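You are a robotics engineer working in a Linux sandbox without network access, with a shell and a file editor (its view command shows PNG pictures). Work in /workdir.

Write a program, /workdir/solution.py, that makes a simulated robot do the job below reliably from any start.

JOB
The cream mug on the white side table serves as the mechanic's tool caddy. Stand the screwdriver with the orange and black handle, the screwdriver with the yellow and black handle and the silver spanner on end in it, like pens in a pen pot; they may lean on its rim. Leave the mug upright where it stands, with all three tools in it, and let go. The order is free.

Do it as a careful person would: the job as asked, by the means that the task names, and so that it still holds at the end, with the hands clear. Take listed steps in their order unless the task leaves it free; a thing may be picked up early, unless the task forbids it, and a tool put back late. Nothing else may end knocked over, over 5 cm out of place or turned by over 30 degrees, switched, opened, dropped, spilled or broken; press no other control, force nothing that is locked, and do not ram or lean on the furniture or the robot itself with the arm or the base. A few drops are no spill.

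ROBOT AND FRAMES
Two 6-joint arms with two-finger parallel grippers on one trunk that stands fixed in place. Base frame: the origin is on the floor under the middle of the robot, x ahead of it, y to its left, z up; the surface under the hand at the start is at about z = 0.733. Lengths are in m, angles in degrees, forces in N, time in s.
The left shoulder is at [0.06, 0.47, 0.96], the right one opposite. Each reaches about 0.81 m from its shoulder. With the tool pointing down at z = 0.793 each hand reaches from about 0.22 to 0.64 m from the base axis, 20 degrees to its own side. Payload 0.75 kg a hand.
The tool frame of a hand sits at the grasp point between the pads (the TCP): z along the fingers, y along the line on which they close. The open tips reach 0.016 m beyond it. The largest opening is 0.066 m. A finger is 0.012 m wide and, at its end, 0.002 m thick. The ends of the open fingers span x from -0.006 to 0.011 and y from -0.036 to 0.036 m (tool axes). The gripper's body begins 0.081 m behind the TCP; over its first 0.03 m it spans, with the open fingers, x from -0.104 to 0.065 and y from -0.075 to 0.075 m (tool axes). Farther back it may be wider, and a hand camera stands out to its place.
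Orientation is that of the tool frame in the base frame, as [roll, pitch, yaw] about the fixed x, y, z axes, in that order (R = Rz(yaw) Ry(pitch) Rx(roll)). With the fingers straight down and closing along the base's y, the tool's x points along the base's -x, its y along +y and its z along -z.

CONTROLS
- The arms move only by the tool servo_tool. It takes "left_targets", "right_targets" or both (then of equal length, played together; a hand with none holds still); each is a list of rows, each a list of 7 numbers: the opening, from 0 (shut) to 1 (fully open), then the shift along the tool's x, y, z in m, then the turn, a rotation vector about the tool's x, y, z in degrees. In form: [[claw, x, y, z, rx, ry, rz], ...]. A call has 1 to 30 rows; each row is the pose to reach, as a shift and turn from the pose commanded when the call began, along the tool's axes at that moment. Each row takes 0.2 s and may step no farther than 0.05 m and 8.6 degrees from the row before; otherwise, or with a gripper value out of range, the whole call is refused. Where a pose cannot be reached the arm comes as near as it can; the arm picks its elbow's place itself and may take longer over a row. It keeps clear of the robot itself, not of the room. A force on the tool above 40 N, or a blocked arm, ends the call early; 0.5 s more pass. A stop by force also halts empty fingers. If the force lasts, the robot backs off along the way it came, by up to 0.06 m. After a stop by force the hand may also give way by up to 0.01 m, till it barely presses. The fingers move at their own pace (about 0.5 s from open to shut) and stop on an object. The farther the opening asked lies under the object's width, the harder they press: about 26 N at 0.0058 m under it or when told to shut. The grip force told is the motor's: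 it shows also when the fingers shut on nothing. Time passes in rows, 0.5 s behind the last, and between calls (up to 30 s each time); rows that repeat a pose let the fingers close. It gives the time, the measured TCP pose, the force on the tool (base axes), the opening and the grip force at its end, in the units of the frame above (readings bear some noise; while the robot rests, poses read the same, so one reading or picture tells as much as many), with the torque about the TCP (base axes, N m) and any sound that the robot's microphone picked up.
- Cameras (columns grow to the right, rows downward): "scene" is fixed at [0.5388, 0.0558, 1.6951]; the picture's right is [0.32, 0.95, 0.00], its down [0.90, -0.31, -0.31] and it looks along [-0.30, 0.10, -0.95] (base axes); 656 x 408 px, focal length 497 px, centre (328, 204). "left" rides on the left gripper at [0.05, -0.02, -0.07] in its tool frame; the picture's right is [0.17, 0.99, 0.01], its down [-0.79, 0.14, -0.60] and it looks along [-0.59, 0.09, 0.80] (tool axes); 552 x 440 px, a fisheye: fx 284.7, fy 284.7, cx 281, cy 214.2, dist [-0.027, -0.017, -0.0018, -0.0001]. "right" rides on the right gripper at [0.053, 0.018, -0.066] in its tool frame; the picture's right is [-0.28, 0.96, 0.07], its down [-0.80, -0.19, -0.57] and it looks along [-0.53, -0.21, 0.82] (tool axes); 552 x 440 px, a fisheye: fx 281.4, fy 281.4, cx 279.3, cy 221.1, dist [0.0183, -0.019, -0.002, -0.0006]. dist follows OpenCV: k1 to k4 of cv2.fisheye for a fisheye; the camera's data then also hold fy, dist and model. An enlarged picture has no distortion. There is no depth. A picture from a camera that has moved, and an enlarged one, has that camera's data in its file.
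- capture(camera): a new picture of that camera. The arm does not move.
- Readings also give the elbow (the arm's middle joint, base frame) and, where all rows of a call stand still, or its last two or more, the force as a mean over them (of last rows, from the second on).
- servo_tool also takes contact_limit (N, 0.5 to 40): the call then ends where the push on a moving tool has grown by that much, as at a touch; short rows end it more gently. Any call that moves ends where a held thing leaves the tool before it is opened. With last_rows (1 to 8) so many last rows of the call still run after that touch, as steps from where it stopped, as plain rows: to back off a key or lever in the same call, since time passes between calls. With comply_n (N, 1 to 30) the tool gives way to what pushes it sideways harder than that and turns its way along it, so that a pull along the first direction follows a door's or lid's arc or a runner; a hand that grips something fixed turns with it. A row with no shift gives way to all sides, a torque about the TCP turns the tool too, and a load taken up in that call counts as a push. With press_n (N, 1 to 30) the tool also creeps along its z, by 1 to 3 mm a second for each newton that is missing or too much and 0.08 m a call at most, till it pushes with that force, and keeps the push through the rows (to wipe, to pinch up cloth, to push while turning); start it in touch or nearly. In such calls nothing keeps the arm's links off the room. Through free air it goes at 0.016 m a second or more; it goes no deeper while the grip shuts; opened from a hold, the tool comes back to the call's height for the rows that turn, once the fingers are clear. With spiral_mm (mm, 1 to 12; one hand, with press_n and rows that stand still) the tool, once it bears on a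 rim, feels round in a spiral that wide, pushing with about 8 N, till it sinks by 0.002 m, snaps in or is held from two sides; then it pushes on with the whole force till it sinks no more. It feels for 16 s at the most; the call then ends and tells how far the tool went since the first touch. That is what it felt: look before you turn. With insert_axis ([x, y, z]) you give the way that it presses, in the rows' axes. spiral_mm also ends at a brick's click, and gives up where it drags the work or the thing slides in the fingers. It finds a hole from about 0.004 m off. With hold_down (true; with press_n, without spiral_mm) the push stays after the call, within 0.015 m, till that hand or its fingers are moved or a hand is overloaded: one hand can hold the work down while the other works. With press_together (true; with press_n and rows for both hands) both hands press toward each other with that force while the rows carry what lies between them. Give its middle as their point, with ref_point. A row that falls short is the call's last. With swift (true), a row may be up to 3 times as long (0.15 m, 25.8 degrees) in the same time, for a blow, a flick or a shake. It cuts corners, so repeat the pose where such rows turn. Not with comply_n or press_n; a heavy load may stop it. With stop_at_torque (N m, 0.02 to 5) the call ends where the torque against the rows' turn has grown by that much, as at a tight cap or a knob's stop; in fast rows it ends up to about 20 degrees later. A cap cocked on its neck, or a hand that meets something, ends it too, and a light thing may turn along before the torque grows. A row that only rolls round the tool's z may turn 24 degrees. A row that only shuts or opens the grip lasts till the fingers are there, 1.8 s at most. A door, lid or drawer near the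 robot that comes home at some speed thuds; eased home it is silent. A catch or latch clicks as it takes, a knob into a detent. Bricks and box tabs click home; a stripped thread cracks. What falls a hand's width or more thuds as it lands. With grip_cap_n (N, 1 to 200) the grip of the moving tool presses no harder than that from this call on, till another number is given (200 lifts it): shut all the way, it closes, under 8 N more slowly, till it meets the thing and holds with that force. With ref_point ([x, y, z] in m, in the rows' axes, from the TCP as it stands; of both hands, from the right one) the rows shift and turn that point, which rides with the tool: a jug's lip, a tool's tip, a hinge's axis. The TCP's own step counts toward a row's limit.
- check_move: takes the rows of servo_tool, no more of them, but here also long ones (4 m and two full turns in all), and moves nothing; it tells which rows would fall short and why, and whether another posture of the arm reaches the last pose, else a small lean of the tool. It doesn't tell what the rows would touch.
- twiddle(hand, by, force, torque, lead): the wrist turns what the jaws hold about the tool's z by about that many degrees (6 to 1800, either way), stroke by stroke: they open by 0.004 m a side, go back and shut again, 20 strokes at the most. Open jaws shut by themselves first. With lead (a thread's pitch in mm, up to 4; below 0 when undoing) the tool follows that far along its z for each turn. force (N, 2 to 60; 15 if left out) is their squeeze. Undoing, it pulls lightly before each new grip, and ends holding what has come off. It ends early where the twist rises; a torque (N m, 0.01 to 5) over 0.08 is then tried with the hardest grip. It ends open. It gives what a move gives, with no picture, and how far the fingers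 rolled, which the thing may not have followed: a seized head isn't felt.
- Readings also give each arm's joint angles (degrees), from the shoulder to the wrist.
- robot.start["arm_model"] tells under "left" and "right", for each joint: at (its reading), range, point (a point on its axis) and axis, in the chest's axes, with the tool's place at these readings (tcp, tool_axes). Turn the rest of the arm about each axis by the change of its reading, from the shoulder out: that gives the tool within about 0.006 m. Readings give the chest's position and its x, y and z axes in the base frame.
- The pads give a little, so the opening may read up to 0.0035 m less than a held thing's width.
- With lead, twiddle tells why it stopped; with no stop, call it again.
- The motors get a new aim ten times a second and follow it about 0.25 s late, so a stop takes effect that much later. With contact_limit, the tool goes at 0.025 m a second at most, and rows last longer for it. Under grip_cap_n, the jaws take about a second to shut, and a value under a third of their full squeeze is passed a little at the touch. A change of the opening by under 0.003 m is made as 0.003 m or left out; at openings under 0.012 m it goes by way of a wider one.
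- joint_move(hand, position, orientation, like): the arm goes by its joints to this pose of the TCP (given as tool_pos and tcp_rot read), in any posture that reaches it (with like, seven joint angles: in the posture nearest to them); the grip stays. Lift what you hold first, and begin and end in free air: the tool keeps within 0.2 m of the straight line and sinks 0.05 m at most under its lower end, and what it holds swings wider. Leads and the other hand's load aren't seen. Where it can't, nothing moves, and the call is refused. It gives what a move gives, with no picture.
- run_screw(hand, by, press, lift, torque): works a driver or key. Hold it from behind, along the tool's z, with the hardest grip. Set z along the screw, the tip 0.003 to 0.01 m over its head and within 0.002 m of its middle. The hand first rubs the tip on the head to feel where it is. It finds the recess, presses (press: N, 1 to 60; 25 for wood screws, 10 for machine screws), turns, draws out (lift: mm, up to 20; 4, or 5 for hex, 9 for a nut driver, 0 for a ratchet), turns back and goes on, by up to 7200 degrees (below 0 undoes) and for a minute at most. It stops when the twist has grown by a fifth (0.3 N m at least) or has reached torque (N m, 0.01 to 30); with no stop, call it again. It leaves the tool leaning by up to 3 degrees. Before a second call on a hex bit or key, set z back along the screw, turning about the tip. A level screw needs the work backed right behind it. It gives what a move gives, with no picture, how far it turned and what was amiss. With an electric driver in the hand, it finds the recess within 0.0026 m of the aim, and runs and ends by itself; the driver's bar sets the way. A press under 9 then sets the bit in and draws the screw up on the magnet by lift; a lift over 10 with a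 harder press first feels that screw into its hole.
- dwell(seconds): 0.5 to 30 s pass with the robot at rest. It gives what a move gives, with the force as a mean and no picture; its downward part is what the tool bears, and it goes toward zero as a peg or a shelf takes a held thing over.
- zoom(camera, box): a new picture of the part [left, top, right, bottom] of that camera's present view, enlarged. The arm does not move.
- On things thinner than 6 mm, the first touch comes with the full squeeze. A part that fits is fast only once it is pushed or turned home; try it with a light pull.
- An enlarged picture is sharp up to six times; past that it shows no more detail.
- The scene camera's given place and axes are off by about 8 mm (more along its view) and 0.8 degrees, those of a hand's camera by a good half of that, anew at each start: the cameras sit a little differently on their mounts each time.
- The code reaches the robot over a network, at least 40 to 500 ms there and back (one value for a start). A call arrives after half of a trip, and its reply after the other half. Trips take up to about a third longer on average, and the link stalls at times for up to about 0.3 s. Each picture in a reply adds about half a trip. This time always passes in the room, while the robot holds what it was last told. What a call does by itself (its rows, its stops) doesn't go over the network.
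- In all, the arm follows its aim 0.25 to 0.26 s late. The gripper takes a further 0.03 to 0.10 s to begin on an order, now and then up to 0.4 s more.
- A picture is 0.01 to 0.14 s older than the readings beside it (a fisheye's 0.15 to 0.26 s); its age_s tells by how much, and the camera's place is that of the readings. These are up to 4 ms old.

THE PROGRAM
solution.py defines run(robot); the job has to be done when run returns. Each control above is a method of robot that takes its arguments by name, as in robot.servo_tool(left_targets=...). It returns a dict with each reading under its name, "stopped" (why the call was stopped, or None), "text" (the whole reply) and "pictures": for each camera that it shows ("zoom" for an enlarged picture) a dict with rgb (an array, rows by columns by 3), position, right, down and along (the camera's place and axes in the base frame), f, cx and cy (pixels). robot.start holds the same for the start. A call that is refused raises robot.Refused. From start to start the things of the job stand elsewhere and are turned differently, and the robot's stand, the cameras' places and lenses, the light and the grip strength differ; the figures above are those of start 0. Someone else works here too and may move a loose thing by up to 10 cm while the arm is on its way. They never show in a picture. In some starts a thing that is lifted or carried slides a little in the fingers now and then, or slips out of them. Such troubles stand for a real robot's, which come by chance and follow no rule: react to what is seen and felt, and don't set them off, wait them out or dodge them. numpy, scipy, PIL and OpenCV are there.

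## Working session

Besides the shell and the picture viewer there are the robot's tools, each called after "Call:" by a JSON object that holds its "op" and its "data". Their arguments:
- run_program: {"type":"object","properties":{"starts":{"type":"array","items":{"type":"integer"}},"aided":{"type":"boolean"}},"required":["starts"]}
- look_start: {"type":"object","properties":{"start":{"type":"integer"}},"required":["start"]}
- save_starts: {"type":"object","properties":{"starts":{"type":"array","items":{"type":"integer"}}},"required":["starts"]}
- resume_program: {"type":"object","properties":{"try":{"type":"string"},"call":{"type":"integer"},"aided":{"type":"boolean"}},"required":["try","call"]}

Start 0 reads:
clock: 0.0
left_tool_pos: [0.3214, 0.4487, 1.0463]
left_tcp_rot: [179.8, -0.4, 180.0]
left_wrist_force: [0.2, -0.2, -0.2]
left_ft_torque: [0.0, -0.04, -0.03]
left_width: 0.0659
left_finger_force: 0.1
left_joint angles: [4.7, -17.9, 0.0, 111.3, -0.1, 87.1, 4.7]
left_elbow: [0.0249, 0.473, 1.2639]
right_tool_pos: [0.2901, 0.0116, 1.0353]
right_tcp_rot: [-179.1, -0.4, -180.0]
right_wrist_force: [-2.1, -4.1, -2.5]
right_ft_torque: [0.12, -0.04, 0.03]
right_width: 0.0659
right_finger_force: 0.0
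right_joint angles: [64.5, 46.5, 0.0, 21.6, 0.0, 112.9, 64.4]
right_elbow: [0.172, -0.2371, 1.1232]
chest position: [-0.0001, 0.0, 0.9598]
chest axes: [[1.0, 0.0, 0.0], [0.0, 1.0, 0.0], [0.0, 0.0, 1.0]]
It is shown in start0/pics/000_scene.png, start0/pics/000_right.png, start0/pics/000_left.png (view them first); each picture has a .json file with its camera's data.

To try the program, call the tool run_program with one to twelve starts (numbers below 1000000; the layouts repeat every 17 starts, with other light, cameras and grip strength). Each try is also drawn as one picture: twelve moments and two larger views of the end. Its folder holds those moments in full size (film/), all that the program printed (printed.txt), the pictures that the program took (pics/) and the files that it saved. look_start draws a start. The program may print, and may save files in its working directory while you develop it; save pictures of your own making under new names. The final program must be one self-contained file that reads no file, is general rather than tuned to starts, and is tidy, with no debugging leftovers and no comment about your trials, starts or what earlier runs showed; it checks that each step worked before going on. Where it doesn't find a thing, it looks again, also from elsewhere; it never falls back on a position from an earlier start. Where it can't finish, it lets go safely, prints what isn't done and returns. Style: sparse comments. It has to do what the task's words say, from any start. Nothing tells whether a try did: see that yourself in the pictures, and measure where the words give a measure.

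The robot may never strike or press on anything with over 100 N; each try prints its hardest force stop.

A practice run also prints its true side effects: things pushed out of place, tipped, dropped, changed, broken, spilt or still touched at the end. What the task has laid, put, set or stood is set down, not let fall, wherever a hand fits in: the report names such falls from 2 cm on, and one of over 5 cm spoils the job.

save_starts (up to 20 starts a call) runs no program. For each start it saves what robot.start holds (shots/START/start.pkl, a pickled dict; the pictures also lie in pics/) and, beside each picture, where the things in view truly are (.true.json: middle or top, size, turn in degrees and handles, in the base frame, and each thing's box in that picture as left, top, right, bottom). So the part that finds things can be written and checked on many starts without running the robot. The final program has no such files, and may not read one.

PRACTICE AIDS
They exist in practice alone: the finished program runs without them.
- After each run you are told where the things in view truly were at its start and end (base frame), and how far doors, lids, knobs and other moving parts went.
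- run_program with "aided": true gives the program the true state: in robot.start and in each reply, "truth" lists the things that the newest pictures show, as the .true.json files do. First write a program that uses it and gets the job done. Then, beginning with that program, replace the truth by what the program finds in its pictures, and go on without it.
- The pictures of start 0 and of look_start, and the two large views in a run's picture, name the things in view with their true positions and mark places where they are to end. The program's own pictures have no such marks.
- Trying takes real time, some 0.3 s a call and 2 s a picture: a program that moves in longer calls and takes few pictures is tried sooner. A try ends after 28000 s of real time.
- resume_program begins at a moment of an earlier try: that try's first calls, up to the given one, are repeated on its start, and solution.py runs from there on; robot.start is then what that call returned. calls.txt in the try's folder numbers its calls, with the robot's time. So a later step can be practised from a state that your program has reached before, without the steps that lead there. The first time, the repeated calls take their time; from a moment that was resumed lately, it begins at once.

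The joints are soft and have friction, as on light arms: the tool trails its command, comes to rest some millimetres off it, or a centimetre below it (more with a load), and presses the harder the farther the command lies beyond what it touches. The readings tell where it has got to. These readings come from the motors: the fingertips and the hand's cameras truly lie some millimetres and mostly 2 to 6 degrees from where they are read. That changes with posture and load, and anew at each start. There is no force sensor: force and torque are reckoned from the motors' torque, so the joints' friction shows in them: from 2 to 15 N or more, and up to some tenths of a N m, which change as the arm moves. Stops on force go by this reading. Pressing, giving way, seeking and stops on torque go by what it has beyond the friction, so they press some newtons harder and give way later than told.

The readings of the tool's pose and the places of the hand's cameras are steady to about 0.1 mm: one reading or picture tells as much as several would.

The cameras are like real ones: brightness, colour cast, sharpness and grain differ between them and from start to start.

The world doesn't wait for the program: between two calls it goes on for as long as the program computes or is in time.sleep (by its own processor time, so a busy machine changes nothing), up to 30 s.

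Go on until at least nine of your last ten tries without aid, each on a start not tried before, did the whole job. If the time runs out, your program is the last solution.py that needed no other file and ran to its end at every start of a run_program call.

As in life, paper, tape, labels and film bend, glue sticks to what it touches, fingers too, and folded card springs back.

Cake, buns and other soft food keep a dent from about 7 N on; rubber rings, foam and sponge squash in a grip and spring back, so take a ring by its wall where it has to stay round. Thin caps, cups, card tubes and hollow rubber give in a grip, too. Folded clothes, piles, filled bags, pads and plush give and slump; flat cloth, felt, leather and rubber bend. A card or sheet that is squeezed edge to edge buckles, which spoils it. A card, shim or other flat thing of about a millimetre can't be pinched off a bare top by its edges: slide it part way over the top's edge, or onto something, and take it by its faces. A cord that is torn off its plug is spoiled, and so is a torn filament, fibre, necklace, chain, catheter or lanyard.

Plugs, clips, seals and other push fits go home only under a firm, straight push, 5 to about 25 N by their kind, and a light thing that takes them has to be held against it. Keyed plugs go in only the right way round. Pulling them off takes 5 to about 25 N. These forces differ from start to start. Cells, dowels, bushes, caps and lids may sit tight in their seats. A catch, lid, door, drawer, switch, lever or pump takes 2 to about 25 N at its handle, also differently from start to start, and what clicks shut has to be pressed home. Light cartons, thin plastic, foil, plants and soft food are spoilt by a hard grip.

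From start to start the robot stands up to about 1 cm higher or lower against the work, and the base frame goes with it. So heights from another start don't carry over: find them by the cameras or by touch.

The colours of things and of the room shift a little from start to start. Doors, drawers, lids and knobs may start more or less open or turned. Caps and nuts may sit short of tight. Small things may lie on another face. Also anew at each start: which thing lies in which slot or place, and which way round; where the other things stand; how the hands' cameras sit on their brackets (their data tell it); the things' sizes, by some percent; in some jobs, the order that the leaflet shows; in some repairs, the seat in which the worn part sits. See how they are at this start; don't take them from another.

```bash
cd /workdir; ls -laR . | head -50; for f in start0/pics/*.json; do echo $f; cat $f; echo; done; nproc; free -g; python3 -c "import cv2, numpy, scipy; print(cv2.__version__, numpy.__version__, scipy.__version__)"; pip list 2>/dev/null | head -80
```

```text
.:
total 16
drwxr-xr-x  4 agent agent 4096 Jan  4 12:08 .
drwxr-xr-x 22 root  root  4096 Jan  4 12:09 ..
drwxr-xr-x  2 agent agent 4096 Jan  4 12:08 pics
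drwxr-xr-x  3 agent agent 4096 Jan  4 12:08 start0

./pics:
total 8
drwxr-xr-x 2 agent agent 4096 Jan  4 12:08 .
drwxr-xr-x 4 agent agent 4096 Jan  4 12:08 ..

./start0:
total 12
drwxr-xr-x 3 agent agent 4096 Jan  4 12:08 .
drwxr-xr-x 4 agent agent 4096 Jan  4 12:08 ..
drwxr-xr-x 2 agent agent 4096 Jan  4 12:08 pics

./start0/pics:
total 1100
drwxr-xr-x 2 agent agent   4096 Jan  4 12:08 .
drwxr-xr-x 3 agent agent   4096 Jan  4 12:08 ..
-rw-r--r-- 1 agent agent    275 Jan  1  1970 000_left.json
-rw-r--r-- 1 agent agent 349766 Jan  1  1970 000_left.png
-rw-r--r-- 1 agent agent    275 Jan  1  1970 000_right.json
-rw-r--r-- 1 agent agent 349753 Jan  1  1970 000_right.png
-rw-r--r-- 1 agent agent    197 Jan  1  1970 000_scene.json
-rw-r--r-- 1 agent agent 400818 Jan  1  1970 000_scene.png
start0/pics/000_left.json
{"position": [0.2713, 0.4286, 1.1159], "right": [-0.166, 0.9861, -0.0089], "down": [0.7915, 0.1387, 0.5952], "along": [0.5882, 0.0918, -0.8035], "f": 284.7, "cx": 281.0, "cy": 214.2, "fy": 284.7, "dist": [-0.027, -0.017, -0.0018, -0.0001], "model": "fisheye", "age_s": 0.209}
start0/pics/000_right.json
{"position": [0.2367, 0.0311, 1.1026], "right": [0.275, 0.9574, -0.0888], "down": [0.8037, -0.1782, 0.5676], "along": [0.5275, -0.2274, -0.8185], "f": 281.4, "cx": 279.3, "cy": 221.1, "fy": 281.4, "dist": [0.0183, -0.019, -0.002, -0.0006], "model": "fisheye", "age_s": 0.212}
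start0/pics/000_scene.json
{"position": [0.5388, 0.0558, 1.6951], "right": [0.3238, 0.9461, 0.0], "down": [0.8981, -0.3073, -0.3146], "along": [-0.2976, 0.1018, -0.9492], "f": 497.3, "cx": 328.0, "cy": 204.0, "age_s": 0.096}
2
               total        used        free      shared  buff/cache   available
Mem:               3           0           3           0           0           3
Swap:              0           0           0
4.12.0 2.3.5 1.16.1
```

View /workdir/start0/pics/000_scene.png

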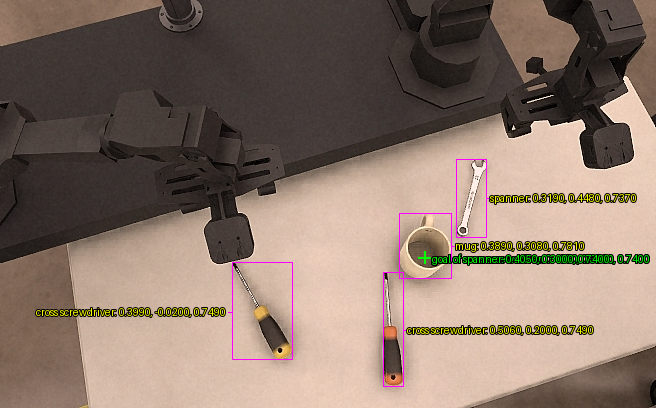

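View /workdir/start0/pics/000_right.png

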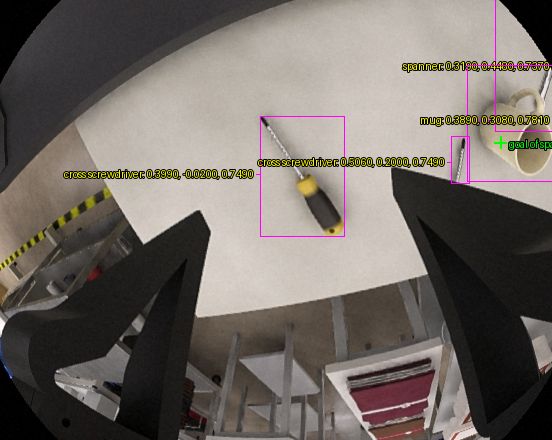

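View /workdir/start0/pics/000_left.png

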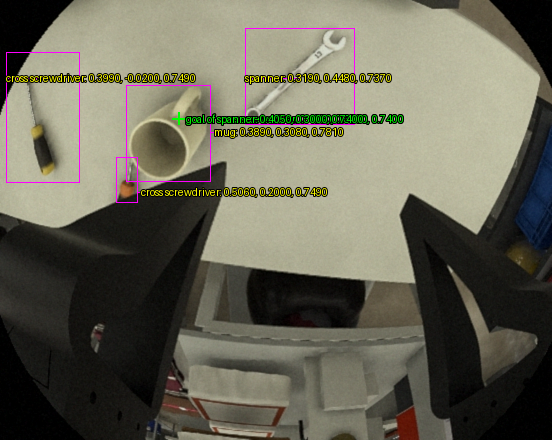

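Call:
{"op": "save_starts", "data": {"starts": [0,1,2,3,4,5,6,7,8,9,10,11,12,13,14,15,16,17,18,19]}}

```text
shots/0: start.pkl, pics/000_scene.true.json, pics/000_right.true.json, pics/000_left.true.json
shots/1: start.pkl, pics/000_scene.true.json, pics/000_right.true.json, pics/000_left.true.json
shots/2: start.pkl, pics/000_scene.true.json, pics/000_right.true.json, pics/000_left.true.json
shots/3: start.pkl, pics/000_scene.true.json, pics/000_right.true.json, pics/000_left.true.json
shots/4: start.pkl, pics/000_scene.true.json, pics/000_right.true.json, pics/000_left.true.json
shots/5: start.pkl, pics/000_scene.true.json, pics/000_right.true.json, pics/000_left.true.json
shots/6: start.pkl, pics/000_scene.true.json, pics/000_right.true.json, pics/000_left.true.json
shots/7: start.pkl, pics/000_scene.true.json, pics/000_right.true.json, pics/000_left.true.json
shots/8: start.pkl, pics/000_scene.true.json, pics/000_right.true.json, pics/000_left.true.json
shots/9: start.pkl, pics/000_scene.true.json, pics/000_right.true.json, pics/000_left.true.json
shots/10: start.pkl, pics/000_scene.true.json, pics/000_right.true.json, pics/000_left.true.json
shots/11: start.pkl, pics/000_scene.true.json, pics/000_right.true.json, pics/000_left.true.json
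shots/12: start.pkl, pics/000_scene.true.json, pics/000_right.true.json, pics/000_left.true.json
shots/13: start.pkl, pics/000_scene.true.json, pics/000_right.true.json, pics/000_left.true.json
shots/14: start.pkl, pics/000_scene.true.json, pics/000_right.true.json, pics/000_left.true.json
shots/15: start.pkl, pics/000_scene.true.json, pics/000_right.true.json, pics/000_left.true.json
shots/16: start.pkl, pics/000_scene.true.json, pics/000_right.true.json, pics/000_left.true.json
shots/17: start.pkl, pics/000_scene.true.json, pics/000_right.true.json, pics/000_left.true.json
shots/18: start.pkl, pics/000_scene.true.json, pics/000_right.true.json, pics/000_left.true.json
shots/19: start.pkl, pics/000_scene.true.json, pics/000_right.true.json, pics/000_left.true.json
```

```bash
cd /workdir; ls shots/0 shots/0/pics; cat shots/0/pics/000_scene.true.json; echo; python3 -c "
import pickle, numpy as np
s=pickle.load(open('shots/0/start.pkl','rb'))
for k,v in s.items():
    if k=='pictures':
        for c,p in v.items():
            print(c,{a:(b if a!='rgb' else b.shape) for a,b in p.items()})
    else: print(k,':',v)
"; python3 -m pip list 2>/dev/null | head -50; python3 --version
```

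```text
shots/0:
pics
start.pkl

shots/0/pics:
000_left.json
000_left.png
000_left.true.json
000_right.json
000_right.png
000_right.true.json
000_scene.json
000_scene.png
000_scene.true.json
{"time_s": 0.0, "things": [{"name": "cross screwdriver", "centre": [0.399, -0.02, 0.749], "size": [0.204, 0.034, 0.031], "yaw": -167.0, "tilt": 0, "foot_top_z": [0.733, 0.764], "handles": [[0.454, -0.006, 0.748]], "box": [232, 262, 292, 359]}, {"name": "rod pot", "top": [0.405, 0.3, 0.74], "size": [0.051, 0.051], "yaw": 152.0}, {"name": "cross screwdriver", "centre": [0.506, 0.2, 0.749], "size": [0.204, 0.034, 0.031], "yaw": 164.0, "tilt": 0, "foot_top_z": [0.733, 0.764], "handles": [[0.561, 0.184, 0.748]], "box": [383, 272, 403, 386]}, {"name": "spanner", "centre": [0.319, 0.448, 0.737], "size": [0.174, 0.03, 0.009], "yaw": 143.0, "tilt": 1, "foot_top_z": [0.732, 0.743], "handles": [[0.319, 0.449, 0.737]], "box": [456, 159, 486, 237]}, {"name": "mug", "centre": [0.389, 0.308, 0.781], "size": [0.116, 0.078, 0.095], "yaw": 152.0, "tilt": 0, "foot_top_z": [0.733, 0.828], "handles": [[0.342, 0.333, 0.789]], "box": [399, 213, 451, 278]}]}
stopped : None
text : clock: 0.0
left_tool_pos: [0.3214, 0.4487, 1.0463]
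left_tcp_rot: [179.8, -0.4, 180.0]
left_wrist_force: [0.2, -0.2, -0.2]
left_ft_torque: [0.0, -0.04, -0.03]
left_width: 0.0659
left_finger_force: 0.1
left_joint angles: [4.7, -17.9, 0.0, 111.3, -0.1, 87.1, 4.7]
left_elbow: [0.0249, 0.473, 1.2639]
right_tool_pos: [0.2901, 0.0116, 1.0353]
right_tcp_rot: [-179.1, -0.4, -180.0]
right_wrist_force: [-2.1, -4.1, -2.5]
right_ft_torque: [0.12, -0.04, 0.03]
right_width: 0.0659
right_finger_force: 0.0
right_joint angles: [64.5, 46.5, 0.0, 21.6, 0.0, 112.9, 64.4]
right_elbow: [0.172, -0.2371, 1.1232]
chest position: [-0.0001, 0.0, 0.9598]
chest axes: [[1.0, 0.0, 0.0], [0.0, 1.0, 0.0], [0.0, 0.0, 1.0]]
clock : 0.0
left_tool_pos : [0.3214, 0.4487, 1.0463]
left_tcp_rot : [179.8, -0.4, 180.0]
left_wrist_force : [0.2, -0.2, -0.2]
left_ft_torque : [0.0, -0.04, -0.03]
left_width : 0.0659
left_finger_force : 0.1
left_joint angles : [4.7, -17.9, 0.0, 111.3, -0.1, 87.1, 4.7]
left_elbow : [0.0249, 0.473, 1.2639]
right_tool_pos : [0.2901, 0.0116, 1.0353]
right_tcp_rot : [-179.1, -0.4, -180.0]
right_wrist_force : [-2.1, -4.1, -2.5]
right_ft_torque : [0.12, -0.04, 0.03]
right_width : 0.0659
right_finger_force : 0.0
right_joint angles : [64.5, 46.5, 0.0, 21.6, 0.0, 112.9, 64.4]
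right_elbow : [0.172, -0.2371, 1.1232]
chest position : [-0.0001, 0.0, 0.9598]
chest axes : [[1.0, 0.0, 0.0], [0.0, 1.0, 0.0], [0.0, 0.0, 1.0]]
scene {'position': array([0.5388, 0.0558, 1.6951]), 'right': array([0.3238, 0.9461, 0.    ]), 'down': array([ 0.8981, -0.3073, -0.3146]), 'along': array([-0.2976,  0.1018, -0.9492]), 'f': 497.3, 'cx': 328.0, 'cy': 204.0, 'age_s': 0.096, 'rgb': (408, 656, 3)}
right {'position': array([0.2367, 0.0311, 1.1026]), 'right': array([ 0.275 ,  0.9574, -0.0888]), 'down': array([ 0.8037, -0.1782,  0.5676]), 'along': array([ 0.5275, -0.2274, -0.8185]), 'f': 281.4, 'cx': 279.3, 'cy': 221.1, 'fy': 281.4, 'dist': array([ 0.0183, -0.019 , -0.002 , -0.0006]), 'model': 'fisheye', 'age_s': 0.212, 'rgb': (440, 552, 3)}
left {'position': array([0.2713, 0.4286, 1.1159]), 'right': array([-0.166 ,  0.9861, -0.0089]), 'down': array([0.7915, 0.1387, 0.5952]), 'along': array([ 0.5882,  0.0918, -0.8035]), 'f': 284.7, 'cx': 281.0, 'cy': 214.2, 'fy': 284.7, 'dist': array([-0.027 , -0.017 , -0.0018, -0.0001]), 'model': 'fisheye', 'age_s': 0.209, 'rgb': (440, 552, 3)}
arm_model : {'left': {'at': [4.74, -17.88, 0.0, 111.25, -0.11, 87.13, 4.71], 'range': [[-175.0, 175.0], [-104.0, 70.0], [0.0, 0.0], [2.0, 178.0], [-175.0, 175.0], [-105.0, 126.0], [-175.0, 175.0]], 'point': [[0.06, 0.47, -0.0481], [0.06, 0.47, 0.0], [0.06, 0.47, 0.0], [0.0247, 0.4729, 0.3038], [0.2237, 0.4564, 0.292], [0.3232, 0.4482, 0.2861], [0.3222, 0.4484, 0.1814]], 'axis': [[0.0, 0.0, -1.0], [0.0827, 0.9966, 0.0], [0.0, 0.0, 0.0], [0.0827, 0.9966, 0.0], [-0.9948, 0.0825, 0.0589], [0.0828, 0.9966, 0.0019], [0.0086, -0.0026, 1.0]], 'slides': [False, False, False, False, False, False, False], 'tcp': [0.3215, 0.4487, 0.0864], 'tool_axes': [[-1.0, -0.0001, 0.0078], [-0.0001, 1.0, 0.0026], [-0.0078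, 0.0026, -1.0]]}, 'right': {'at': [64.46, 46.54, 0.0, 21.59, 0.04, 112.87, 64.43], 'range': [[-175.0, 175.0], [-104.0, 70.0], [0.0, 0.0], [2.0, 178.0], [-175.0, 175.0], [-105.0, 126.0], [-175.0, 175.0]], 'point': [[0.06, -0.47, -0.048], [0.06, -0.47, 0.0], [0.06, -0.47, 0.0], [0.1715, -0.2366, 0.1631], [0.2515, -0.0691, 0.2376], [0.2915, 0.0147, 0.2749], [0.2907, 0.013, 0.1702]], 'axis': [[0.0, 0.0, 1.0], [-0.9023, 0.4311, 0.0], [0.0, 0.0, 0.0], [-0.9023, 0.4311, 0.0], [0.4001, 0.8374, 0.3725], [-0.9024, 0.4309, 0.0006], [-0.0081, -0.0155, -0.9998]], 'slides': [False, False, False, False, False, False, False], 'tcp': [0.29, 0.0116, 0.0752], 'tool_axes': [[-1.0, 0.0, 0.0073], [-0.0001, 0.9999, -0.0155], [-0.0073, -0.0155, -0.9999]]}}
Python 3.13.15
```

```bash
cd /workdir; mkdir -p tmp; python3 -c "
import pickle, numpy as np, cv2
ims=[]
for i in range(20):
    s=pickle.load(open(f'shots/{i}/start.pkl','rb'))
    im=s['pictures']['scene']['rgb'].copy()
    cv2.putText(im,str(i),(5,25),0,0.9,(0,255,0),2)
    ims.append(im)
for k in range(0,18,6):
    g=np.vstack([np.hstack(ims[k+2*r:k+2*r+2]) for r in range(3)])
    cv2.imwrite(f'tmp/scenes{k//6}.png',g[...,::-1])
"
```

```text
(no output)
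```

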